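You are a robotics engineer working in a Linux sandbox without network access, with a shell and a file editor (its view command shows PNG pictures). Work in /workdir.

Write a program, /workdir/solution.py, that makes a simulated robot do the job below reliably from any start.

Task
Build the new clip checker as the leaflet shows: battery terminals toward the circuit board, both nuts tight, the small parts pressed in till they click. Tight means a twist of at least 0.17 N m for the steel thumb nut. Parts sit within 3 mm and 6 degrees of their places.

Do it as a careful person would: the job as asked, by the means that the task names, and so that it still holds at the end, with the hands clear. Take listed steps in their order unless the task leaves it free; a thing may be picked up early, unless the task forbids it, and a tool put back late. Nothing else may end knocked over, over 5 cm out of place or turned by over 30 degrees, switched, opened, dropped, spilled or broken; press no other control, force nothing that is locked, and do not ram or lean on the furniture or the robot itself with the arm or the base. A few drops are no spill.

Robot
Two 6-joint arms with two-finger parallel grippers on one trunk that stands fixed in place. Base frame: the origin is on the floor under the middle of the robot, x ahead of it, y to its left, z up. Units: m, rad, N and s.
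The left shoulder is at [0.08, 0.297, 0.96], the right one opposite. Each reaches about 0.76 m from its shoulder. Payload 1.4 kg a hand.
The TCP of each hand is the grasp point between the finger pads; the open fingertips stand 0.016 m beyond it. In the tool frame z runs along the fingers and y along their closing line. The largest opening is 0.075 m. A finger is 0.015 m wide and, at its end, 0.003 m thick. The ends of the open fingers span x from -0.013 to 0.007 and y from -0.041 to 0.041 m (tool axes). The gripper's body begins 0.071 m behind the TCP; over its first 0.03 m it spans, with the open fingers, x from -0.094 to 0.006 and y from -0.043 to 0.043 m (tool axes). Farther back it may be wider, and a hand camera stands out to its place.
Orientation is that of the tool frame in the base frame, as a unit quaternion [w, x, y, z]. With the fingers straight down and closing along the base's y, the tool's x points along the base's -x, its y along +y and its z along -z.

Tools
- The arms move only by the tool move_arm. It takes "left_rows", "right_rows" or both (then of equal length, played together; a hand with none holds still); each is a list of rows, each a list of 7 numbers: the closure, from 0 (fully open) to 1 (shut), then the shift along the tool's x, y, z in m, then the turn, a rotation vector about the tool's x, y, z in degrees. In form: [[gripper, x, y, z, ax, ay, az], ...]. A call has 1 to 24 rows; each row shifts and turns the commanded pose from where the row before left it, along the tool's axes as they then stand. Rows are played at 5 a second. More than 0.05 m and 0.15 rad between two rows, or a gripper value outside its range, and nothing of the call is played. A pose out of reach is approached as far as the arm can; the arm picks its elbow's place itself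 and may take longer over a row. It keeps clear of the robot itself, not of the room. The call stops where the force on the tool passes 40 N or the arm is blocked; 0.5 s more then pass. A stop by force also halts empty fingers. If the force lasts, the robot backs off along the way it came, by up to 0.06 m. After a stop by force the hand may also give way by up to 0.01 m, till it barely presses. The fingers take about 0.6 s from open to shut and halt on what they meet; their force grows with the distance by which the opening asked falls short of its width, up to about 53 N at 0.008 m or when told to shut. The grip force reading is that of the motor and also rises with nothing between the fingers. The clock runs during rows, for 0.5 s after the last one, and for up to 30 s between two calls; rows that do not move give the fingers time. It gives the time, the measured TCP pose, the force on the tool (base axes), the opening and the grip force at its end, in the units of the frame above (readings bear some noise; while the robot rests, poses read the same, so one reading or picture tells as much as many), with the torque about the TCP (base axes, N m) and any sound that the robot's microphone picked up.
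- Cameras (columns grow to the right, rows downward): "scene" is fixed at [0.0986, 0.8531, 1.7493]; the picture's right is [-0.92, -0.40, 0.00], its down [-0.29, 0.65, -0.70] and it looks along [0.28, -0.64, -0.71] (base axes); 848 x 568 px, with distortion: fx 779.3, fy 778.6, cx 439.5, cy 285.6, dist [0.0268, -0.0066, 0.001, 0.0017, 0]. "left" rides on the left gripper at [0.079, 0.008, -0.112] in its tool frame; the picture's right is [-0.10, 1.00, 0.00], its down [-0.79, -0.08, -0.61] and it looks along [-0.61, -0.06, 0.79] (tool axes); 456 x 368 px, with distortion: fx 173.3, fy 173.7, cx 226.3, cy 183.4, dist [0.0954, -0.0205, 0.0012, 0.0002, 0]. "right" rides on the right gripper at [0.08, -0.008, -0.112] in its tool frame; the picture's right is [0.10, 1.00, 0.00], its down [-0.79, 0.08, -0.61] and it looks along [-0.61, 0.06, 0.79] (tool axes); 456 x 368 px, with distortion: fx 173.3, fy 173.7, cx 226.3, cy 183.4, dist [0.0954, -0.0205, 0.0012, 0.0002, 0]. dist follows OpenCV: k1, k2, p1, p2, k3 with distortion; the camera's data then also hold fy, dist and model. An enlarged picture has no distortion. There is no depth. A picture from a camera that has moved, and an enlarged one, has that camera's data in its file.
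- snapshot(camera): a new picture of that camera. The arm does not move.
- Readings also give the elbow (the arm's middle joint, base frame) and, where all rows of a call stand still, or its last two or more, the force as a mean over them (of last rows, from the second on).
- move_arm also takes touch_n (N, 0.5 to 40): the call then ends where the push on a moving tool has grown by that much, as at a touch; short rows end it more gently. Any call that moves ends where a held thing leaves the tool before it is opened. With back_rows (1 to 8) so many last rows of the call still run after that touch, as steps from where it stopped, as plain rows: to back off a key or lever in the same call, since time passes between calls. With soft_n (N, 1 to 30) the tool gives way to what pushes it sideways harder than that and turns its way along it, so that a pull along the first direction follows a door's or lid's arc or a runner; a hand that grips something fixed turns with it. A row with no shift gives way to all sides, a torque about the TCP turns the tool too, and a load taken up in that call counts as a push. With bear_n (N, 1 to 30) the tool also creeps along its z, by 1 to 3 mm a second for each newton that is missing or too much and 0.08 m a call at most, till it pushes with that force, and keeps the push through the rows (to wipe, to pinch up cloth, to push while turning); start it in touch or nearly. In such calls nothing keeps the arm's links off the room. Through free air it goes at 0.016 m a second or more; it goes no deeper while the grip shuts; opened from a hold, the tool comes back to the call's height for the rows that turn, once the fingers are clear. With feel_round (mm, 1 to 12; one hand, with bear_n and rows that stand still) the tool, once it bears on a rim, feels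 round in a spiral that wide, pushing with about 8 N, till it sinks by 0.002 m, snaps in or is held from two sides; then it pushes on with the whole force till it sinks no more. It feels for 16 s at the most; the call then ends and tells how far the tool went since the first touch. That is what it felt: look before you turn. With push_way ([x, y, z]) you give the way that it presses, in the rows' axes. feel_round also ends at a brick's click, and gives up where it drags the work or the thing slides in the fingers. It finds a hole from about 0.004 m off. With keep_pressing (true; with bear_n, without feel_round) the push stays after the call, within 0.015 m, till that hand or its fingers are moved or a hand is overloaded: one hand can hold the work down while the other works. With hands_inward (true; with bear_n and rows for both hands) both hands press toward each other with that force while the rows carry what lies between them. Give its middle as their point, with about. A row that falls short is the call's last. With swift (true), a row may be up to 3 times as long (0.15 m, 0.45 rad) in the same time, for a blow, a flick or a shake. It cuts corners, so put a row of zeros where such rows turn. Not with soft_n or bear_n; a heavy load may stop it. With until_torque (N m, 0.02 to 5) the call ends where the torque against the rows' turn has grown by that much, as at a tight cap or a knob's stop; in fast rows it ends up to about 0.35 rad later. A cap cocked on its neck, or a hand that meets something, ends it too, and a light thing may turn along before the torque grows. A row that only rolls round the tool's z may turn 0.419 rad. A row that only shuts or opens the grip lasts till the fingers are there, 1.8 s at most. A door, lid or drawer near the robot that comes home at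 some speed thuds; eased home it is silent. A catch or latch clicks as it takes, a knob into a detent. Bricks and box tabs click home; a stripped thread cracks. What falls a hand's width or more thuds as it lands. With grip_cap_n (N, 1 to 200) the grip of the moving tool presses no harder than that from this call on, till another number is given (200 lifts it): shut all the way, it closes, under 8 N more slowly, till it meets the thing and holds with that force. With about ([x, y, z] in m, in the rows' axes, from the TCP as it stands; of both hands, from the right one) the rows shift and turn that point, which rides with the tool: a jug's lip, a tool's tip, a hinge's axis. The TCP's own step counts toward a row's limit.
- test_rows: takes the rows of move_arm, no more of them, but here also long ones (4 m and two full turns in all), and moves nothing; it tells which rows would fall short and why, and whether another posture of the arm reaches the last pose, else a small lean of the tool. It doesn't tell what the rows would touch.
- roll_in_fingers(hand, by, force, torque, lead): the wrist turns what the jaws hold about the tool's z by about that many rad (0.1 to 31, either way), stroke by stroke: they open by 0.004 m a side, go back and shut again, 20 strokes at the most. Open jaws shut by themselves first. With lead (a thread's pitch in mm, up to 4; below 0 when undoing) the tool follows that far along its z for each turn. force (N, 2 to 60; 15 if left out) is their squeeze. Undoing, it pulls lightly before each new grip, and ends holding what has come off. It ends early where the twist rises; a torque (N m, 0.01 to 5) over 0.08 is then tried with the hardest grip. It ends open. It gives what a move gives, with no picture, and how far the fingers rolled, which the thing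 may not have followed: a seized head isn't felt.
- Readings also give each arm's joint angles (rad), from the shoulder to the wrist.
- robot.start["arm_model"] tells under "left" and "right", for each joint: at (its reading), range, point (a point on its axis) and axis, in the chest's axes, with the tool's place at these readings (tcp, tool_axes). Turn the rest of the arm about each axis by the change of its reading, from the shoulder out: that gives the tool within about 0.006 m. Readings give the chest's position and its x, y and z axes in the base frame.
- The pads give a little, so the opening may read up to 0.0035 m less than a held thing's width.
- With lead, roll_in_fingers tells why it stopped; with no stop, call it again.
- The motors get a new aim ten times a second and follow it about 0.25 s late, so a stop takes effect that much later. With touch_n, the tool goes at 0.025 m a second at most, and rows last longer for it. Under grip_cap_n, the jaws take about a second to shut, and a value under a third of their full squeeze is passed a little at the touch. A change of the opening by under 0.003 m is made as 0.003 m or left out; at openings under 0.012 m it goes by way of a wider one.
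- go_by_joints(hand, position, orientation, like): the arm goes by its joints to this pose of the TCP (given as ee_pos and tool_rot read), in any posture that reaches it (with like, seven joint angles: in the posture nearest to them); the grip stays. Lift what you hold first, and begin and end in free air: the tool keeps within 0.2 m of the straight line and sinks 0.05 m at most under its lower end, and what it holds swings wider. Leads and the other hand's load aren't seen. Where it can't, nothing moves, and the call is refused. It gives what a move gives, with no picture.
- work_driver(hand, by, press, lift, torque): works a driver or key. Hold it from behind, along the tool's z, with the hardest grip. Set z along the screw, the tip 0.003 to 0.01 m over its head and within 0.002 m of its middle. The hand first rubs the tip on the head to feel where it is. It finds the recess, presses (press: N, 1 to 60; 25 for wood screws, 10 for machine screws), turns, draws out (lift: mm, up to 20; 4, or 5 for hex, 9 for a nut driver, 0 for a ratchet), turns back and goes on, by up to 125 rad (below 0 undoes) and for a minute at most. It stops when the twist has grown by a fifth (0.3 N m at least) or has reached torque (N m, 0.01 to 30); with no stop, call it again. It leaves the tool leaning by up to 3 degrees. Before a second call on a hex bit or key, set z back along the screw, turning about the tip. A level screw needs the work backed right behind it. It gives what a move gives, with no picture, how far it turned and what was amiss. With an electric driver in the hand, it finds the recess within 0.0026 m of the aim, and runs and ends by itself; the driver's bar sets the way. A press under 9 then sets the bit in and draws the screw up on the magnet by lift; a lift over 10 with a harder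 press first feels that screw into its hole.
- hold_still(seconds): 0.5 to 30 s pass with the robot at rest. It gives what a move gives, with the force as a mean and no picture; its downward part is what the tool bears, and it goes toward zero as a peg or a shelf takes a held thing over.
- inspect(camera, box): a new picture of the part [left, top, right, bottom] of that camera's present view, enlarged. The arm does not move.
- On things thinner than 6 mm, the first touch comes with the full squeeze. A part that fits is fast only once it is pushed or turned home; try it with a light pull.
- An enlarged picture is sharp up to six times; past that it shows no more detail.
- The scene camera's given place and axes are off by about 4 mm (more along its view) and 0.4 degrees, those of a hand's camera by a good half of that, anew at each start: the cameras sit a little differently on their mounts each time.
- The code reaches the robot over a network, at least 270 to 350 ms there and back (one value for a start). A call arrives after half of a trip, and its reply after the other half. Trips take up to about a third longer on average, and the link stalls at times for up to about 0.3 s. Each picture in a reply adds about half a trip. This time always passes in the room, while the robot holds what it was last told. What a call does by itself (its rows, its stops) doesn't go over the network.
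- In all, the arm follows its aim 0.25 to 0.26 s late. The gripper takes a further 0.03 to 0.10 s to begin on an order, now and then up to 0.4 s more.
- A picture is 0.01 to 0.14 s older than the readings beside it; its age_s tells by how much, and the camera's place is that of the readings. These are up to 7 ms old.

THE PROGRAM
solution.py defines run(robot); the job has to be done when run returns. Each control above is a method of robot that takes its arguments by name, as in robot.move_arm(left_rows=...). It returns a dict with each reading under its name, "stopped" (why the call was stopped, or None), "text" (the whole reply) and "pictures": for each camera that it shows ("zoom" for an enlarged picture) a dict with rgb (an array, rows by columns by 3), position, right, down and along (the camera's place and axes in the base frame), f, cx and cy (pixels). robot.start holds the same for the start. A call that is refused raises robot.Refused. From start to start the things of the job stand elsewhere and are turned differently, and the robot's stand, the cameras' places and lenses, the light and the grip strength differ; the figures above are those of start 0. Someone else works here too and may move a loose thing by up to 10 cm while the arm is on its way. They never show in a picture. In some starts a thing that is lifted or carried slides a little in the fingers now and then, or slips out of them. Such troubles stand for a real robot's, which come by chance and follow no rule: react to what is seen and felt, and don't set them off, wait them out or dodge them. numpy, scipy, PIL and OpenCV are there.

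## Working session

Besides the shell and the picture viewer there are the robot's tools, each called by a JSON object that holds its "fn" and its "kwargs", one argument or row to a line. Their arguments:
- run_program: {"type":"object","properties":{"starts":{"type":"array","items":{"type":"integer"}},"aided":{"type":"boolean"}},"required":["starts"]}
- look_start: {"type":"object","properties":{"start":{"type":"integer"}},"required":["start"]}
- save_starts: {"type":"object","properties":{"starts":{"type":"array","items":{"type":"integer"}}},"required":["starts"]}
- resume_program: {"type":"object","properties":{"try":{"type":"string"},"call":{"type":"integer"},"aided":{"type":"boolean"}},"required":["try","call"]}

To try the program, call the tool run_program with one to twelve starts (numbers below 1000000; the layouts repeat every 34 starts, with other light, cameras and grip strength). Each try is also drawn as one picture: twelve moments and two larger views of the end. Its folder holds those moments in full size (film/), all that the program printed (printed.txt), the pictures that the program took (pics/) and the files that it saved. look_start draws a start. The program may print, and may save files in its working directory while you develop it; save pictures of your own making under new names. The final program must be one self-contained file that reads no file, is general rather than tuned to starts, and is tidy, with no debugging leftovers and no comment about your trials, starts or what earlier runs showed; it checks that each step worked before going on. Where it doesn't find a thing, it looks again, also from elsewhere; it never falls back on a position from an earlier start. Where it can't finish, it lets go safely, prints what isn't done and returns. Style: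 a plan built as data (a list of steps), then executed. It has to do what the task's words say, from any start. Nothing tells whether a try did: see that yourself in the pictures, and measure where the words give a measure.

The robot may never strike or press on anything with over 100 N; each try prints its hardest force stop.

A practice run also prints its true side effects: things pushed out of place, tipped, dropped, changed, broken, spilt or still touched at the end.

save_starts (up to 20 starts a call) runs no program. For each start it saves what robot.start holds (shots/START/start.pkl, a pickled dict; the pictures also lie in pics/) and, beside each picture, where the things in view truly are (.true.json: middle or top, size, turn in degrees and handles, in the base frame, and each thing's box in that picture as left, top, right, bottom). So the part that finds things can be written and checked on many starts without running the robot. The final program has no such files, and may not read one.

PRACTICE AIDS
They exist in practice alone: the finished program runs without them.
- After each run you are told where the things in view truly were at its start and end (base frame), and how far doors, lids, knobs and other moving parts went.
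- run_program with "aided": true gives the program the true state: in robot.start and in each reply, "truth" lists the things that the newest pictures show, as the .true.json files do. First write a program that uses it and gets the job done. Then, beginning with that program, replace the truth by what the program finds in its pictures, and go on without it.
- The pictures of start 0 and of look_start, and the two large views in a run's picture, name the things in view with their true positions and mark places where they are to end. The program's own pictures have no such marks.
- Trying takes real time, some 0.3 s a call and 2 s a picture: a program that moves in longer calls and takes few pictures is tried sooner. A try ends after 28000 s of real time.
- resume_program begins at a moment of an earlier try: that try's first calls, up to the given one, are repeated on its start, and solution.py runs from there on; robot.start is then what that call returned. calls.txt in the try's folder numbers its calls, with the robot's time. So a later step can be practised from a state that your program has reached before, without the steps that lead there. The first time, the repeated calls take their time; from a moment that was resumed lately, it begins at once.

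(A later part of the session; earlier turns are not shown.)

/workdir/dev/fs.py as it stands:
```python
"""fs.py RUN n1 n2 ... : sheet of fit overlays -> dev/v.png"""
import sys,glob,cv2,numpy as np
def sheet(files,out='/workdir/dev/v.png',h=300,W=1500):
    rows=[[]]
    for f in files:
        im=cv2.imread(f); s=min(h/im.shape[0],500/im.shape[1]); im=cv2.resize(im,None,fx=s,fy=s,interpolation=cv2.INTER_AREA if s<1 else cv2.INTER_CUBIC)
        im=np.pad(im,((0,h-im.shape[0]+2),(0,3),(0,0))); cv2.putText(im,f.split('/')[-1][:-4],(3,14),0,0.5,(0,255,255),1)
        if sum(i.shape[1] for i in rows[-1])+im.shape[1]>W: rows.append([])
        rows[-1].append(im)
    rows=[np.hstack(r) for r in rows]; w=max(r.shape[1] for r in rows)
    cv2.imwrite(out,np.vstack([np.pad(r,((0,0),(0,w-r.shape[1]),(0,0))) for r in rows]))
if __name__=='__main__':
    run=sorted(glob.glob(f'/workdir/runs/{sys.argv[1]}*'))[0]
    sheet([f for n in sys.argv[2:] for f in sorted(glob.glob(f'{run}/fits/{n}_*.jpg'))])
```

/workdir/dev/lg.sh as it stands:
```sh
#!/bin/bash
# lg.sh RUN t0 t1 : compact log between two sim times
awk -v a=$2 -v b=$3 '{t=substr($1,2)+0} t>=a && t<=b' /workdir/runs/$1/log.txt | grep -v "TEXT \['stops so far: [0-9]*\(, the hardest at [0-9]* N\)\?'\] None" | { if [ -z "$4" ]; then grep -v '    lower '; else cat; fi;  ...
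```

```bash
cd /workdir/dev; cat src/g_finding.py
```

```text
# ---------------------------------------------------------------- Finding the case and the parts

class Finder(Mover):
    """Finds out where the case and the parts truly are."""

    def find_case(self, arm):
        """Looks over the table from above till the case shows."""
        for place in [(0.46, 0.05), (0.46, -0.08), (0.46, 0.2), (0.58, 0.05), (0.35, 0.05)]:
            heading = np.arctan2(place[1] - 0.3 * arm.side, place[0]) / DEG
            axes = leaning(heading, 22)
            eye = np.r_[place, MAT] + 0.38 * (leaning(heading, 32) @ -UP)
            arm.jump(np.clip(arm.joints_for(pose(axes, eye - axes @ arm.eye[:3, 3])), LOW + 0.05, HIGH - 0.05))
            self.active = arm
            picture = arm.picture(np.r_[place, MAT], 0.17)
            guesses = [pose(rot(2, yaw * DEG), (place[0] + x, place[1] + y, MAT))
                       for x, y, yaw in grid([-0.08, 0, 0.08], [-0.08, 0, 0.08], np.arange(0, 360, 6))]
            spread = deviation(15, 5)
            fit = locate(CASE, guesses, [picture], 0.05, spread, 12)
            fit = polish(CASE, fit, [picture], spread, deviation(2, 2), 10)
            trace_fit('case', CASE, fit, [picture])  # dev
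            if fit.share > 0.36 and fit.length > 900:
                heading = fit.pose[:3, 0]
                return pose(rot(2, np.arctan2(heading[1], heading[0])), np.r_[fit.pose[:2, 3], MAT])
        raise Trouble('the case is nowhere to be seen')

    def calibration_postures(self, arm, count):
        """Postures that show the case and differ as much as they can, in the order of a short tour."""
        relief, middle = self.bench.relief(), self.bench.case[:3, 3] + 0.02 * UP
        towards = [unit(np.r_[x, y, 2.2]) for x, y in grid([-1, 0, 1], [-1, 0, 1])]
        q = np.concatenate([self.viewpoints(arm, relief, middle, distance, toward, (10, 17))[0]
                            for distance in (0.23, 0.3) for toward in towards])
        tools = arm.true_pose(q)
        q = q[(np.min(relief.room(arm, tools, WIDEST, relief.wide), 0) > 0.04) & (tools[:, 2, 3] > MAT + 0.085)
              & ((tools @ arm.eye)[:, 2, 3] > MAT + 0.18)]
        chosen = [arm.joints]
        for _ in range(count):
            chosen.append(q[np.argmax(norm((q[:, None] - chosen) * (2, 1, 1, 1, 2, 0.7), axis=2).min(1))])
        tour = [chosen.pop(0)]
        while chosen:
            tour.append(chosen.pop(np.argmin(abs(np.array(chosen) - tour[-1]).max(1))))
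        return tour[1:]

    def calibrate(self, arm, anchored):
        """Learns how an arm's readings are off, from pictures of the case in many postures."""
        bench, shots, sightings = self.bench, [], []
        for q in self.calibration_postures(arm, 11):
            self.travel(arm, q)
            if not shots:
                arm.find_fingers()
            picture = arm.picture(bench.case[:3, 3] + 0.02 * UP, 0.13 if len(sightings) < 2 else 0.105)
            picture.hide_behind([(fingers(arm.opening), arm.pose)])
            shots.append((picture, arm.joints, arm.ordered - arm.joints, arm.opening))
            turns = [-4, -2, 0, 2, 4] if len(sightings) < 2 else [-1.5, 0, 1.5]
            guesses = [nudge(bench.case, np.r_[0, 0, 0, turn * DEG]) for turn in grid(turns, turns, turns)]
            spread = deviation(15, 5)
            fit = locate(CASE, guesses, [picture], 0.05, spread, 4)
            fit = polish(CASE, fit, [picture], spread, deviation(1, 1.5), 8)
            if fit.share > 0.35:
                sightings.append((*shots[-1][1:3], picture.view @ fit.pose))
                bench.case = arm.calibrate(sightings, bench.case, anchored)
        for _ in range(2):
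            sightings, tones = [], []
            for picture, q, lag, opening in shots:
                tool = arm.true_pose(q, lag)
                picture.stand(tool @ arm.eye)
                picture.hide_behind([(fingers(opening), tool)])
                fit = refine(CASE, bench.case, [picture], deviation(5, 2), reaches=(5, 3, 3))
                fit = polish(CASE, fit, [picture], deviation(5, 2), deviation(0.7, 0.5), 2)
                if fit.share > 0.35:
                    sightings.append((q, lag, picture.view @ fit.pose))
                    tones.append(picture.colour(move(fit.pose, 0.8 * CASE.points), 70))
            if len(sightings) < 7:
                raise Trouble(f'the {arm.name} camera does not show the case well')
            bench.case = arm.calibrate(sightings, bench.case, anchored)
        arm.white = np.median(tones, 0)
        trace('calibrated', arm.name, len(sightings), 'rms', arm.residual.std(0) * 1e3, 'faults', arm.faults * 1e3, 'case', bench.case[:3, 3] * 1e3, 'worst', abs(arm.residual[:, :3]).max(1) * 1e3)  # dev

    def share_out_offsets(self):
        """Weighs where each arm and the scene camera put the case, so that the arms know their true reach."""
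        bench, shot = self.bench, self.robot.start['pictures']['scene']
        lens = np.array([[shot['f'], 0, shot['cx']], [0, shot['f'], shot['cy']], [0, 0, 1]])
        rgb = cv2.resize(cv2.undistort(shot['rgb'], lens, np.array(shot['dist'])), None, fx=2, fy=2,
                         interpolation=cv2.INTER_CUBIC)
        pictures = [Picture(rgb, 2 * shot['f'], 2 * lens[:2, 2] + 0.5, camera_pose(shot), np.full(3, 128.0))]
        spread = deviation((20, 20, 0.01), (0.5, 0.5, 1))
        fit = polish(CASE, locate(CASE, [bench.case], pictures, 0.06, spread, 1), pictures, spread,
                     deviation((2, 2, 0), 0.3), 6)
        weight = 2.5 * (fit.share > 0.3)
        error = (weight * (fit.pose - bench.case)[:2, 3] - sum(arm.faults[18:20] for arm in self.arms)) / (2 + weight)
        bench.case = shift(*error) @ bench.case
        for arm in self.arms:
            arm.faults[18:20] += error
        trace('shared out', fit.share, error * 1e3, 'case', bench.case[:3, 3] * 1e3)  # dev

    def get_bearings(self):
        for arm in self.arms:
            arm.jump(self.waiting_joints(arm))
            arm.open_to(WIDEST)
        self.bench.case = self.find_case(self.arms[0])
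        for arm in self.arms:
            self.calibrate(arm, anchored=arm is not self.arms[0])
        self.share_out_offsets()

    def fit_case(self, picture):
        """The case's pose as a picture shows it, or None."""
        shape, case, spread = self.bench.assembly, self.bench.case, deviation(4, 0.6)
        guesses = shift(z=np.arange(-8, 9, 4) * MM) @ case
        fit = best_of([refine(shape, case, [picture], spread),
                       locate(shape, guesses, [picture], 14 * MM, spread, 3, prior=case)])
        fit = polish(shape, fit, [picture], spread, deviation(0.8, 0.25), 4, case)
        trace_fit('case', shape, fit, [picture], 'moved', offset(case, fit.pose) / deviation(1, 1))  # dev
        return fit.pose if fit.share > 0.3 and fit.length > 250 else None

    def align(self, picture, part):
        """Corrects the camera of a picture just taken by where it shows the case. Tells whether it could."""
        bench, hand, tool = self.bench, fingers(self.active.opening), self.active.pose
        picture.hide_behind(bench.things()[1:] + [(hand, tool)])
        case = self.fit_case(picture)
        if case is not None:
            picture.stand(bench.case @ inv(case) @ picture.camera)
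            picture.hide_behind(bench.things(part) + [(hand, bench.case @ inv(case) @ tool)])
        return case is not None

    def survey_places(self, between=False):
        """Places whose pictures cover the work area, in the order of a tour; or places between those."""
        (u0, v0), (u1, v1) = 0.9 * WORK_AREA if between else WORK_AREA
        us, vs = np.linspace(u0, u1, 11)[1 - between::2], np.linspace(v0, v1, 9)[1 - between::2]
        places = [(u, v, 0.005) for k, u in enumerate(us) for v in vs[::(-1) ** k]]
        return move(self.bench.case, np.array(places[::-1]))

    def guesses(self, kind, spot, step, tilts):
        """Poses in which a part may lie at a spot: flat, or also tilted on the case and at the mat's rim."""
        if self.bench.over_case(spot):
            return np.concatenate([pose(kind.orientations(step, tilts), spot + z * MM * UP) for z in (-4, 3)])
        depth = self.bench.mat_depth(spot) / (kind.shape.radius + 4 * MM)
        level = TABLE + (MAT - TABLE) * np.clip(0.6 + depth, 0, 1)
        return kind.resting(kind.orientations(step, tilts if abs(depth) < 1 else ()), spot, level)

    def open_spots(self, tiles, known, area):
        """Spots of an area that none of the known things explains; those in a tile's middle come first."""
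        relief = Relief(known)
        spots = [(norm(tile.project(spot) / tile.size - 0.5), spot) for tile in tiles for spot in tile.spots
                 if tile.shows(spot, 3 * MM) and relief.height(relief.wide, spot) < MAT]
        spots = np.array([spot for _, spot in sorted(spots, key=lambda pair: pair[0])]).reshape(-1, 3)
        return spots[self.bench.within(area, spots)]

    def matches(self, name, spots, tiles, least=0.33):
        """Rough fits of a kind of part near those of the spots that have its colour."""
        kind, done = KINDS[name], []
        radius = kind.shape.radius
        around = np.c_[grid([-1, 0, 1], [-1, 0, 1]), np.zeros(9)]
        for spot in spots:
            if any(norm(spot - other) < np.clip(0.6 * radius, 8 * MM, 25 * MM) for other in done):
                continue
            pictures = sorted((tile for tile in tiles if tile.shows(spot, 3 * MM)),
                              key=lambda tile: abs(tile.project(spot) / tile.size - 0.5).max())[:2]
            if min(kind.colour_miss(pictures[0], spot + (5 * aside + 2 * around) * MM) for aside in around) > 0.16:
                continue
            done.append(spot)
            guesses = self.guesses(kind, spot, 5 if radius > 0.06 else 10 if radius > 0.025 else 15, (30,) * kind.round)
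            spread, reach = deviation((5, 5, 3), 10 if radius < 0.06 else 4), 0.25 * radius + min(0.8 * radius, 25 * MM)
            fit = locate(kind.shape, guesses, pictures, reach, spread, 3, slack=2 * MM)
            if fit.share > least and kind.has_colour(pictures, fit.pose):
                yield name, fit

    def leads(self, parts, tiles, duds, area):
        """The likeliest place for each of the parts, as names and poses; large parts are looked for first."""
        known, leads = self.bench.things() + [(CORNER_BLOCKS, self.bench.case)], []
        for least, most in ((0.06, 1), (0.04, 0.06), (0.02, 0.04), (0, 0.02)):
            names = [part.name for part in parts if least < part.kind.shape.radius <= most]
            spots = self.open_spots(tiles, known, area) if names else []
            found = [match for name in dict.fromkeys(names) for match in self.matches(name, spots, tiles)]
            for name, fit in sorted(found, key=lambda match: -match[1].worth * match[1].share):
                others = [(shape, T) for shape, T in known if shape is not CORNER_BLOCKS]
                others += [(shape, T) for shape, T in duds if shape is KINDS[name].shape]
                if name in names and all(norm((fit.pose - T)[:2, 3]) > shape.high[:2].min() + 5 * MM for shape, T in others):
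                    names.remove(name)
                    leads.append((name, fit.pose))
                    known.append((KINDS[name].shape, fit.pose))
                    trace('lead', name, f'{fit.share:.2f}', fit.pose[:3, 3] * 1e3)  # dev
        return leads

    def close_view(self, kind, T, pictures, border=16 * MM, part=None):
        """Adds a close picture of a part, from above or from another side than the earlier ones."""
        point, radius, toward = T[:3, 3], kind.shape.radius, UP
        if pictures:
            heading = np.arctan2(point[1] - 0.3 * self.active.side, point[0])
            sides = rot(2, heading + np.array([-2.2, 2.2, -1.2, 1.2, np.pi])) @ unit(np.array([0.7, 0, 1]))
            taken = unit(np.array([picture.camera[:3, 3] for picture in pictures]) - point)
            toward = sides[np.argmin((sides @ taken.T).max(1))]
        pictures.append(self.view(point, radius + border, 0.17 + 0.4 * radius, toward, part))

    def close_fits(self, kind, spot, pictures):
        """Fits of the different ways in which a part may lie in close pictures, best first."""
        shape = kind.shape
        tilts = (18, 36, 54) if kind.round else (18, 36) if shape.radius < 0.03 else (18,) * (shape.radius < 0.04)
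        options = dict(spread=deviation((5, 5, 3), 10 if shape.radius < 0.06 else 4), slack=1.5 * MM)
        fit = locate(shape, self.guesses(kind, spot, 4 if shape.radius > 0.04 else 10, tilts), pictures, 12 * MM,
                     keep=12, **options)
        fits = []
        for flip in kind.look_alikes[:1 if shape.radius > 0.04 else None]:
            start = refine(shape, fit.pose @ flip, pictures, slips=fit.slips, **options)
            fits.append(polish(shape, start, pictures, jolt=deviation(0.5, 0.05 / shape.radius), tries=5, **options))
        if shape is BATTERY:
            return [max(fits, key=lambda fit: sum(picture.colour(move(fit.pose, GOLD_BAND), 90) @ (1, 0, -1)
                                                  for picture in pictures))]
        return sorted(fits, key=lambda fit: -fit.worth)

    def set_down(self, kind, fit, pictures):
        """The pose of a fit, made to rest on the mat or table, and to lie flat there if it nearly does."""
        depth = self.bench.mat_depth(fit.pose[:3, 3])
        astride = abs(depth) < kind.shape.radius + 3 * MM
        T = kind.levelled(fit.pose, (3 if astride else 8) * min(1, 0.03 / kind.shape.radius))
        if T is None:
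            return kind.resting(fit.pose[:3, :3], fit.pose[:3, 3], TABLE if astride or depth < 0 else MAT)
        T = refine(kind.shape, T, pictures, deviation(3, (0.01, 0.01, 4)), slack=1.5 * MM, slips=fit.slips).pose
        return kind.resting(T[:3, :3], T[:3, 3], MAT if depth > -4 * MM else TABLE)

    def examine(self, parts, name, T):
        """Looks closely at a lead. Gives the one of the parts that lies there, with its pose set, or None."""
        pictures = []
        for _ in range(2):
            self.close_view(KINDS[name], T, pictures)
        rivals = {part.name: part for part in parts if part.kind.resembles(KINDS[name])}
        fits = {part: self.close_fits(part.kind, T[:3, 3], pictures) for part in rivals.values()}
        part = max(fits, key=lambda part: fits[part][0].share * fits[part][0].worth)
        ways = fits[part]
        while len(pictures) < 4 and (0.33 < ways[0].share < 0.47 or ways[1:] and ways[1].worth > 0.88 * ways[0].worth):
            self.close_view(part.kind, ways[0].pose, pictures)
            ways = self.close_fits(part.kind, ways[0].pose[:3, 3], pictures)
        trace_fit(part.name, part.kind.shape, ways[0], pictures, 'lead', name, 'ways', np.array([w.worth for w in ways[:4]]), 'rivals', {p.name: round(float(f[0].share), 2) for p, f in fits.items() if p is not part})  # dev
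        if ways[0].share > (0.38 if self.bench.within(WORK_AREA, ways[0].pose[:3, 3]) else 0.48):
            part.pose = self.set_down(part.kind, ways[0], pictures)
            return part

    def search(self, parts, tours, area):
        """Looks over the places of one tour after the other, till all of these parts are found."""
        missing, duds, tiles = list(parts), [], []
        for part in parts:
            part.lose()
        for places in filter(len, tours):
            for place in places if missing else ():
                with suppress(Trouble):
                    tiles.append(self.view(place, 0.083, 0.26))
            for _ in range(2):
                leads = self.leads(missing, tiles, duds, area) if missing else []
                for name, T in sorted(leads, key=lambda lead: -lead[1][1, 3] * self.active.side):
                    duds.append((KINDS[name].shape, T))
                    if any(part.kind.resembles(KINDS[name]) for part in missing):
                        with suppress(Trouble):
                            found = self.examine(missing, name, T)
                            missing = [part for part in missing if part is not found]
                            for part in missing:
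                                if found is None and part.name == name and part.last is None:
                                    part.last = T[:3, 3]
        trace('missing', [part.name for part in missing])  # dev

    def search_missing(self):
        """Looks for the missing parts where they were last seen, round there, and then everywhere."""
        missing, places = [part for part in self.bench.parts if part.pose is None], self.survey_places()
        lasts = np.array([np.r_[part.last[:2], MAT] for part in missing if part.last is not None]).reshape(-1, 3)
        ring = (lasts[:, None] + 0.06 * np.array([(1, 1, 0), (1, -1, 0), (-1, -1, 0), (-1, 1, 0)])).reshape(-1, 3)
        near = (norm(places[:, None] - lasts, axis=2) < 0.16).any(1)
        tours = [lasts, ring, places[near], places[~near], self.survey_places(between=True)]
        self.search(missing, tours, WIDER_AREA)

    def survey(self):
        self.search(self.bench.parts, [self.survey_places()], WORK_AREA)
        self.search_missing()

    def aligned_views(self, part, T):
        """Two pictures of a part at a pose in the case, from different sides, each aligned on the case."""
        arm, border, taken, aligned = self.active, 32 * MM, [], []
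        part.pose = T
        while len(aligned) < 2 and len(taken) < 4:
            if not taken and norm((arm.pose - T)[:3, 3]) < 0.08:
                taken.append(arm.picture(T[:3, 3], part.kind.shape.radius + border))
            else:
                self.close_view(part.kind, T, taken, border, part)
            aligned += taken[-1:] * self.align(taken[-1], part)
        if not aligned:
            part.lose()
            raise Trouble('the case does not show where it was')
        return aligned

    def stray_fit(self, part, pictures):
        """The fit of a part that may lie in any way near its pose in the case, or None if it does not show."""
        kind, bare = part.kind, [picture.without(self.bench.assembly, self.bench.case) for picture in pictures]
        fit = self.close_fits(kind, part.pose[:3, 3], bare)[0]
        trace_fit('stray ' + part.name, kind.shape, fit, pictures, 'colour', kind.has_colour(pictures, fit.pose))  # dev
        striking = kind.tint != GREY or kind.lightest < 1
        if fit.share > (0.25 if striking else 0.34) and kind.has_colour(pictures, fit.pose):
            return fit

    def measure(self, part, expected):
        """Finds how a part lies that was put into the case."""
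        shape, pictures = part.kind.shape, self.aligned_views(part, expected)
        options = dict(spread=deviation(2, 3), slack=0.2 * MM, prior=expected)
        fit = polish(shape, refine(shape, expected, pictures, **options), pictures, tries=8,
                     jolt=deviation(1, 0.04 / shape.radius), **options)
        trace_fit('measure ' + part.name, shape, fit, pictures, 'off', offset(inv(self.bench.case) @ expected, inv(self.bench.case) @ part.kind.nearest(fit.pose, expected)) / deviation(1, 1))  # dev
        if fit.share < 0.44:
            stray = self.stray_fit(part, pictures)
            fit = (stray if stray and stray.share > fit.share else fit) if fit.share > 0.35 else stray
        if fit is None:
            part.lose()
            raise Trouble(f'the {part.name} does not show where it was put')
        part.pose = fit.pose

    def search_case(self, part):
        """Looks for a part that has fallen into the case or onto it."""
        bench, relief, tiles = self.bench, self.bench.relief(), []
        for place in move(bench.case, np.array([(-40, -28, 25), (40, -28, 25), (40, 28, 25), (-40, 28, 25)]) * MM):
            with suppress(Trouble):
                tile = self.view(place, 0.07, 0.22)
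                if self.align(tile, part):
                    tiles.append(tile.without(bench.assembly, bench.case))
        spots = move(bench.case, grid(np.arange(-72, 73, 12), np.arange(-54, 55, 12), [0]) * MM)
        spots[:, 2] = relief.height(relief.near, spots) + 8 * MM
        spots = [spot for spot in spots if any(tile.shows(spot, 3 * MM) for tile in tiles)]
        leads = [fit for _, fit in self.matches(part.name, spots, tiles, 0.23)]
        for _ in range(3):
            if not leads:
                break
            lead = best_of(leads)
            leads = [other for other in leads if norm((other.pose - lead.pose)[:2, 3]) > 10 * MM]
            with suppress(Trouble):
                fit = self.stray_fit(part, self.aligned_views(part, lead.pose))
                if fit is not None:
                    part.pose = fit.pose
                    return
            part.pose = None

    def find_again(self, part):
        """Looks for a lost part on the table and in the case, and at last for all parts anew."""
        searches = [self.search_missing, lambda: self.search_case(part)]
        if part.last is not None and self.bench.over_case(part.last, 15 * MM):
            searches.reverse()
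        for search in searches + [self.survey]:
            if part.pose is None:
                search()
        if part.pose is None:
            raise Hopeless(f'the {part.name} is nowhere to be seen')
```

```bash
cd /workdir; grep -n "STEP\|TROUBLE" runs/032_start12/log.txt | cut -c1-160 | head -12; W=190 dev/lg.sh 032_start12 1280 1670 | head -90
```

```text
37:[513s c181] STEP 0 battery cpu 85.6654 real 595.7538
78:[651s c250] STEP 1 ballast cpu 103.9661 real 843.9371
138:[850s c355] STEP 2 circuit board cpu 118.8406 real 1236.4641
167:[935s c402] STEP 3 buzzer cpu 122.7911 real 1378.3566
214:[1071s c480] STEP 4 relay cpu 127.3305 real 1559.1963
240:[1134s c519] STEP 5 panel cpu 129.2719 real 1663.4276
273:[1290s c589] TROUBLE the case does not show where it was
379:[1511s c737] TROUBLE the panel does not show where it was put
391:[1639s c780] TROUBLE the panel is not held as planned
395:[1662s c788] TROUBLE there is no way to bring the panel to its place
396:[1670s c789] TROUBLE there is no way to bring the panel to its place
397:[1676s c790] TROUBLE there is no way to bring the panel to its place
[1290s] TROUBLE the case does not show where it was
[1298s] lead panel 0.57 [ 335.7 -243.69 750.21]
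[1315s] fit82 panel [134, 135] share 0.58 len 2447 at [ 337.4 -243. 748.5] tilt 0.4 lead panel ways [928.13] rivals {}
[1315s] missing []
[1315s] ROUTE panel right cost 3.8204 [0.3 0.6 2.92 0. ] direct True lean 19.999 o517 tip [-25.34 18. 8.06]
[1322s] fit83 sight panel [136] share 0.59 len 2237 at [ 336.5 -244.1 749.1] tilt 0.6 moved [-1.06 -0.97 -0.58 -0.34 0.53 -0.05]
[1330s] at grip: miss [-0.63 0.27 0.06 0.04 0.27 -0.01] F [ 1.6 -0.3 0.7]
[1333s] shut: opening 35.0 of 35.7 moved [-0.06 0.22 0.03 0.04 0.15 0.08] grip force 45.3
[1336s] fit84 held panel [137] share 0.60 len 2060 at [ 336.7 -242.7 783.6] tilt 1.0 moved [-0.23 -0.03 -0.07 -0.15 -0.15 0.17] o35
[1336s] give True [511.72 -68.46 790.84] tilt 3.0 lean 20.0915 o517 q [ 0.49 1.01 0.95 0.95 1.31 -1. ]
[1350s] fit85 held panel [138] share 0.58 len 2068 at [513. -70.3 823. ] tilt 2.5 moved [ 0.02 -0.01 0.01 -0.02 0. -0.01] o35
[1350s] fit86 case [139] share 0.00 len 0 at [511.7 -68.5 749.7] tilt 0.0 moved [0. 0. 0. 0. 0. 0.]
[1356s] fit87 held panel [140] share 0.56 len 2062 at [452.8 -69. 820.7] tilt 1.8 moved [ 0.02 -0.01 -0.02 -0.01 0. -0. ] o35
[1356s] fit88 case [141] share 0.56 len 1141 at [511.7 -65.8 750.1] tilt 0.1 moved [ 0. 2.61 0.38 0.04 -0.14 0.06]
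[1362s] fit89 held panel [142] share 0.57 len 2065 at [512.6 -66.2 825.2] tilt 2.7 moved [-0.02 0.01 0.02 -0.01 -0.03 -0.01] o35
[1365s] fit90 held panel [143] share 0.58 len 2060 at [512. -66.2 810.7] tilt 2.7 moved [ 0.03 -0. -0.03 0.02 0.01 0. ] o35
[1365s] fit91 case [144] share 0.57 len 428 at [535.7 -68.1 759.9] tilt 0.4 moved [23.97 0.36 10.18 0.28 0.27 -0.28]
[1392s] lowered 4.1975 miss [0.61 0.74 4.2 ]
[1395s] fit92 held panel [145] share 0.57 len 2060 at [536.3 -68.4 818.8] tilt 2.0 moved [-0.05 0.04 0.14 -0.18 -0.07 -0.01] o35
[1395s] fit93 case [146] share 0.84 len 223 at [511. -68.5 750.3] tilt 0.1 moved [-0.75 0. 0.59 -0.06 0. -0.07]
[1426s] lowered 4.0296 miss [2.08 0.82 4.03]
[1429s] fit94 held panel [147] share 0.58 len 2051 at [538.1 -67.6 821.8] tilt 2.5 moved [-0.02 -0.04 -0.01 -0.02 -0.02 -0. ] o35
[1429s] fit95 case [148] share 0.84 len 223 at [511.1 -68.5 750.2] tilt 0.0 moved [-0.61 0. 0.47 -0.03 0. -0.04]
[1459s] lowered 4.3183 miss [0.13 2.42 4.32]
[1462s] fit96 held panel [149] share 0.57 len 2057 at [536.8 -67.3 820.9] tilt 2.2 moved [-0.02 0.01 0.07 -0.04 -0.18 0. ] o35
[1462s] fit97 case [150] share 0.00 len 0 at [511.7 -68.5 749.7] tilt 0.0 moved [0. 0. 0. 0. 0. 0.]
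[1494s] lowered 3.397 miss [-0.13 -0.09 3.4 ]
[1506s] fit98 case [151] share 0.75 len 315 at [513.1 -66.9 751.2] tilt 0.1 moved [ 1.37 1.59 1.46 -0.09 0.01 0.16]
[1511s] fit99 case [152] share 0.63 len 443 at [511.6 -68.2 749.8] tilt 1.4 moved [-0.13 0.28 0.13 -1.38 0.04 -0.53]
[1511s] fit100 measure panel [151, 152] share 0.22 len 2342 at [512.9 -68.3 784.4] tilt 3.2 off [-0.16 1.19 -3.28 -3.23 0.26 -0. ]
[1511s] fit101 stray panel [151, 152] share 0.09 len 2311 at [517.6 -63.5 781.7] tilt 7.6 colour False
[1511s] TROUBLE the panel does not show where it was put
[1519s] fit102 case [153] share 0.46 len 2767 at [512.7 -68.1 749.8] tilt 0.5 moved [0.96 0.39 0.07 0.49 0.24 0.18]
[1523s] fit103 case [154] share 0.45 len 4092 at [512.3 -69.3 750.7] tilt 0.3 moved [ 0.54 -0.82 0.97 -0.15 0.32 0.34]
[1527s] fit104 case [155] share 0.43 len 4633 at [513. -69.8 750.6] tilt 0.2 moved [ 1.27 -1.31 0.88 0.23 0.05 0.15]
[1531s] fit105 case [156] share 0.43 len 4187 at [512.3 -67.1 750. ] tilt 0.9 moved [0.59 1.37 0.25 0.89 0.31 0.5 ]
[1578s] lead panel 0.52 [648.23 -65.55 751.33]
[1598s] fit106 panel [162, 163] share 0.56 len 2622 at [648.8 -63.8 752.9] tilt 10.8 lead panel ways [931.88] rivals {}
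[1598s] missing []
[1598s] ROUTE panel right cost 16.9472 [ 7.92 1.69 7.34 15. ] direct True lean 39.2317 o538 tip [-25. 15.7 10.93]
[1610s] fit107 sight panel [164] share 0.56 len 1865 at [647.2 -60.8 751.6] tilt 10.7 moved [-1.55 3.01 0.33 -0.01 -0.11 0.16]
[1626s] at grip: miss [-0.96 0.26 0.67 -0.02 0.23 -0.08] F [-5.7 -2.3 1.4]
[1629s] shut: o of 37.8 moved [-0.78 -2.7 1.41 -0.96 0.21 -0.28] grip force 30.3
[1639s] TROUBLE the panel is not held as planned
[1649s] lead panel 0.56 [654.88 -43.06 747.89]
[1662s] fit108 panel [166, 167] share 0.55 len 2529 at [654.1 -43.4 747.8] tilt 5.8 lead panel ways [892.8] rivals {}
[1662s] missing []
[1662s] TROUBLE there is no way to bring the panel to its place
[1670s] TROUBLE there is no way to bring the panel to its place
```

```bash
cd /workdir; W=190 dev/lg.sh 032_start12 1134 1290 all | head -50; python3 dev/fs.py 032_start12 78 79 80 81 88 91 93 95 100; cat dev/src/i_handling.py
```

```text
[1134s] STEP 5 panel cpu 129.2719 real 1663.4276
[1134s] ROUTE panel left cost 11.5193 [1.17 0.79 inf 0. ] direct False lean 39.9977 o517 tip [-27.94 18. 10.16]
[1152s] fit74 sight panel [125] share 0.62 len 1948 at [580.6 139.2 749.3] tilt 0.5 moved [ 1.17 0.74 -0.4 0.28 0.36 0.35]
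[1166s] at grip: miss [-0.6 1.21 -0.85 0.07 0.05 -0.06] F [-1.9 1. 0.6]
[1168s] shut: opening 35.0 of 35.7 moved [-0.45 -0.52 0.35 -0.12 0.12 0.18] grip force 42.8
[1172s] fit75 held panel [126] share 0.63 len 2004 at [575.8 140.4 777.5] tilt 1.8 moved [-0.09 0.02 0.49 0.14 -0.16 0.29] o35
[1172s] give False [ 336. -248. 749.7] tilt 0.0 lean 39.8381 o517 q [1.13 1.23 0.84 0.41 1.61 0.08]
[1182s] fit76 held panel [127] share 0.67 len 2093 at [ 335.2 -244. 782. ] tilt 0.7 moved [-0.13 -0.01 0.06 -0.01 -0.06 0.01] o35
[1187s] lower [-0.41 -0.1 6.66] lag 6.3511 F [ 0.6 -0.8 2. ]
[1188s] lower [ 0.29 -0.56 6.23] lag 7.3958 F [ 0.3 -1.6 1.2]
[1195s] fit77 sight panel [128] share 0.66 len 1948 at [ 338.6 -247.7 755. ] tilt 0.5 moved [ 1.35 0.03 5.28 -0.46 0.2 0.13]
[1195s] ROUTE panel right cost 1.9716 [0.3 0.48 1.19 0. ] direct True lean 20.0 o517 tip [-31.66 18. 8.23]
[1215s] fit78 sight panel [129] share 0.51 len 1948 at [ 334.2 -244.7 749.9] tilt 1.2 moved [-4.37 2.97 0.17 -1.19 -0.14 0.06]
[1223s] at grip: miss [ 0.04 -0.49 1.48 -0.11 0.46 0.02] F [ 0.4 -0.6 0.7]
[1225s] shut: opening 35.0 of 35.7 moved [-0.04 -0.93 1.12 -0.11 0.46 -0.07] grip force 43.9
[1228s] fit79 held panel [130] share 0.53 len 1890 at [ 333.8 -243.6 784.3] tilt 1.0 moved [-0.56 -0.19 0.92 0.46 -1.03 0.16] o35
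[1228s] give True [511.72 -68.46 787.7 ] tilt 0.0 lean 21.0306 o517 q [0.33 0.97 1.17 0.86 1.25 2. ]
[1244s] fit80 held panel [131] share 0.50 len 1884 at [512.8 -68. 822.4] tilt 0.7 moved [ 0.1 0.04 0.01 -0.08 -0.05 -0.1 ] o35
[1244s] fit81 case [132] share 0.83 len 101 at [511.7 -63.1 750.4] tilt 0.1 moved [ 0.02 5.31 0.69 -0.06 0.01 -0.07]
[1267s] lower [-0.19 1.85 12.87] lag 0.9952 F [ 0. -0.7 0.6]
[1268s] lower [-0.75 0.59 10.86] lag 0.3052 F [ 0.6 1.5 -0.7]
[1269s] lower [-0.18 0.33 9.39] lag 0.3686 F [ 0. -0.5 -0.8]
[1270s] lower [-0.45 -0.08 7.52] lag -0.0439 F [-1. -0.4 1.9]
[1271s] lower [-0.38 0.46 5.69] lag -0.4548 F [-0.9 -1.2 1.8]
[1272s] lower [0.08 0.13 3.45] lag -1.2305 F [0.2 0.4 0.5]
[1274s] lower [-0.39 -0.12 2.95] lag -0.1078 F [-1.2 1. 2.2]
[1275s] lower [-0.15 0.89 1.55] lag 0.0018 F [ 1.5 0.8 -1.4]
[1276s] lower [-0.1 -0.37 1.33] lag 1.3423 F [-0.6 2.8 1.7]
[1277s] lower [-0.18 -0.4 1.33] lag 2.8257 F [-1.1 2.1 3. ]
[1278s] lower [-0.13 -0.41 0.93] lag 3.916 F [-1.6 0.4 6.4]
[1279s] lower [-0.12 -0.51 0.82] lag 5.2931 F [-3.6 1.2 10.6]
[1280s] lower [-0.21 -0.15 0.9 ] lag 6.8604 F [-2.7 -0.6 8.1]
[1281s] lower [-0.1 -0.13 0.79] lag 8.2507 F [-4.9 -0.2 12.2]
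[1290s] TROUBLE the case does not show where it was
# ---------------------------------------------------------------- Picking up and putting down

def raised(tool, by=HOVER):
    return shift(*way_out(tool) * by) @ tool


class Handler(Finder):
    """Takes parts and puts them down, each time by what the hand's own camera shows just before."""

    def sight_part(self, arm, part, expected, tilt=1.5):
        """Where this arm sees a part that should lie about at the expected pose."""
        shape = part.kind.shape
        picture = self.picture(arm, expected[:3, 3], shape.radius + 12 * MM, self.bench.things(part))
        spread = deviation((5, 5, 3), (tilt, tilt, 3))
        guesses = [nudge(expected, np.r_[0, 0, z * MM, 0, 0, yaw * DEG]) for z, yaw in grid([-4, 0, 4], [-3, 0, 3])]
        fit = locate(shape, guesses, [picture], 14 * MM, spread, 4)
        fit = polish(shape, fit, [picture], spread, deviation(0.6, 0.03 / shape.radius), 5, pose(expected[:3, :3], fit.pose[:3, 3]))
        trace_fit('sight ' + part.name, shape, fit, [picture], 'moved', offset(expected, fit.pose) / deviation(1, 1))  # dev
        if fit.share < 0.4:
            part.lose()
            raise Trouble(f'the {part.name} is not where it was')
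        return fit.pose

    def sight_held(self, part, grip):
        """Finds how the part truly sits in the fingers."""
        arm, shape = grip.arm, part.kind.shape
        if abs(arm.opening - grip.width + 1.5 * MM) > 3.5 * MM:
            raise Trouble(f'the {part.name} is not held as planned')
        expected = arm.pose @ inv(grip.seat)
        picture = self.picture(arm, expected[:3, 3], shape.radius + 8 * MM, self.bench.things(part))
        options = dict(spread=deviation((2, 0.5, 2), (1.5, 6, 1.5)), axes=arm.pose[:3, :3], prior=expected)
        guesses = [nudge(expected, np.r_[0, 0, 0, arm.pose[:3, 1] * turn * DEG]) for turn in (0, -4, 4, -9, 9)]
        fit = best_of([refine(shape, expected, [picture], **options),
                       locate(shape, guesses, [picture], 5 * MM, keep=3, **options)])
        fit = polish(shape, fit, [picture], jolt=deviation((0.6, 0.2, 0.6), np.array([0.01, 0.03, 0.01]) / shape.radius), tries=6, **options)
        trace_fit('held ' + part.name, shape, fit, [picture], 'moved', np.kron(np.eye(2), arm.pose[:3, :3].T) @ offset(expected, fit.pose) / deviation(1, 1), 'opening', arm.opening)  # dev
        if fit.share < 0.3:
            raise Trouble(f'the {part.name} does not show between the fingers')
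        grip.seat, part.pose = inv(fit.pose) @ arm.pose, fit.pose

    def sight_case(self, arm, point, radius, otherwise):
        """The case's pose as this arm sees it round a point of it; otherwise, if it does not show."""
        case = self.fit_case(self.picture(arm, point, radius, self.bench.things()[1:]))
        return otherwise if case is None else case

    def pick(self, part, grip):
        arm = grip.arm
        self.travel(arm, arm.joints_for(raised(grip.origin)))
        arm.open_to(grip.opening)
        if self.bench.over_case(part.pose[:3, 3]):
            case = self.sight_case(arm, part.pose[:3, 3], part.kind.shape.radius + 0.04, self.bench.case)
            tool = case @ inv(self.bench.case) @ grip.origin
        else:
            tool = self.sight_part(arm, part, part.pose) @ grip.approach
        if norm(offset(grip.origin, tool)[:3]) > 9 * MM:
            part.lose()
            raise Trouble(f'the {part.name} has moved')
        grip.origin = tool
        arm.glide(raised(tool, 16 * MM))
        arm.settle(raised(tool, 16 * MM), 1.5 * MM)
        arm.glide(raised(tool, 2.5 * MM), 4 * MM)
        arm.settle(tool, 0.9 * MM, tries=5)
        trace('  at grip: miss', offset(tool, arm.pose) / deviation(1, 1), 'F', arm.force)  # dev
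        if arm.miss(tool, FINGERTIP * UP)[2] > 3.5 * MM:
            raise Trouble(f'the fingers do not get round the {part.name}')
        arm.shut(part.kind.squeeze)
        trace('  shut: opening', arm.opening * 1e3, 'of', grip.width * 1e3, 'moved', offset(tool, arm.pose) / deviation(1, 1), 'grip force', STATE['last'][arm.name + '_finger_force'])  # dev
        arm.glide(raised(arm.pose))
        self.sight_held(part, grip)

    def hover(self, part, grip, T):
        """Carries the part to above the pose T."""
        self.travel(grip.arm, grip.arm.joints_for(shift(z=HOVER) @ T @ grip.seat), (part, inv(grip.seat)))
        self.sight_held(part, grip)

    def let_go(self, part, grip, opening):
        arm = grip.arm
        arm.bear(0, arm.pose, np.zeros(3))
        part.pose = arm.pose @ inv(grip.seat)
        arm.open_to(opening)
        arm.glide(raised(arm.pose))

    def put_aside(self, part, grip, T, opening):
        """Puts the held part down on the mat, to take it anew."""
        arm, kind = grip.arm, part.kind
        self.hover(part, grip, T)
        tool = T @ grip.seat
        arm.glide(shift(z=7 * MM) @ tool)
        arm.lower(tool, 8 * MM, inv(grip.seat)[:3, 3])
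        self.let_go(part, grip, opening)
        flat = kind.levelled(part.pose, 60)
        part.pose = kind.resting(flat[:3, :3], flat[:3, 3], MAT)
        seen = self.sight_part(arm, part, part.pose)
        part.pose = kind.resting(kind.levelled(seen, 60)[:3, :3], seen[:3, 3], MAT)

    def give_up_grip(self, part, grip):
        """After trouble: brings back what the hand still holds, frees the hand, and forgets where the part is."""
        arm = grip.arm
        part.failed.append((arm, grip.origin))
        with suppress(Trouble):
            arm.play([arm.ordered] * 6)
        with suppress(Trouble):
            if arm.holding:
                self.travel(arm, arm.joints_for(shift(z=HOVER) @ grip.origin), (part, inv(grip.seat)))
                arm.glide(shift(z=15 * MM) @ grip.origin)
                arm.lower(grip.origin, 2 * MM, FINGERTIP * UP)
                self.let_go(part, grip, max(grip.opening, arm.opening + 10 * MM))
        if arm.closure == 1:
            part.pose = arm.pose @ inv(grip.seat)
        part.lose()
        self.back_off(arm)

    def back_off(self, arm):
        """Lets go and lifts the hand clear."""
        with suppress(Trouble):
            if arm.holding:
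                arm.open_to(arm.opening + 10 * MM)
            if arm.pose[2, 3] < MAT + 0.09:
                arm.glide(raised(arm.pose, 25 * MM))
            arm.open_to(max(arm.opening, 30 * MM))
```

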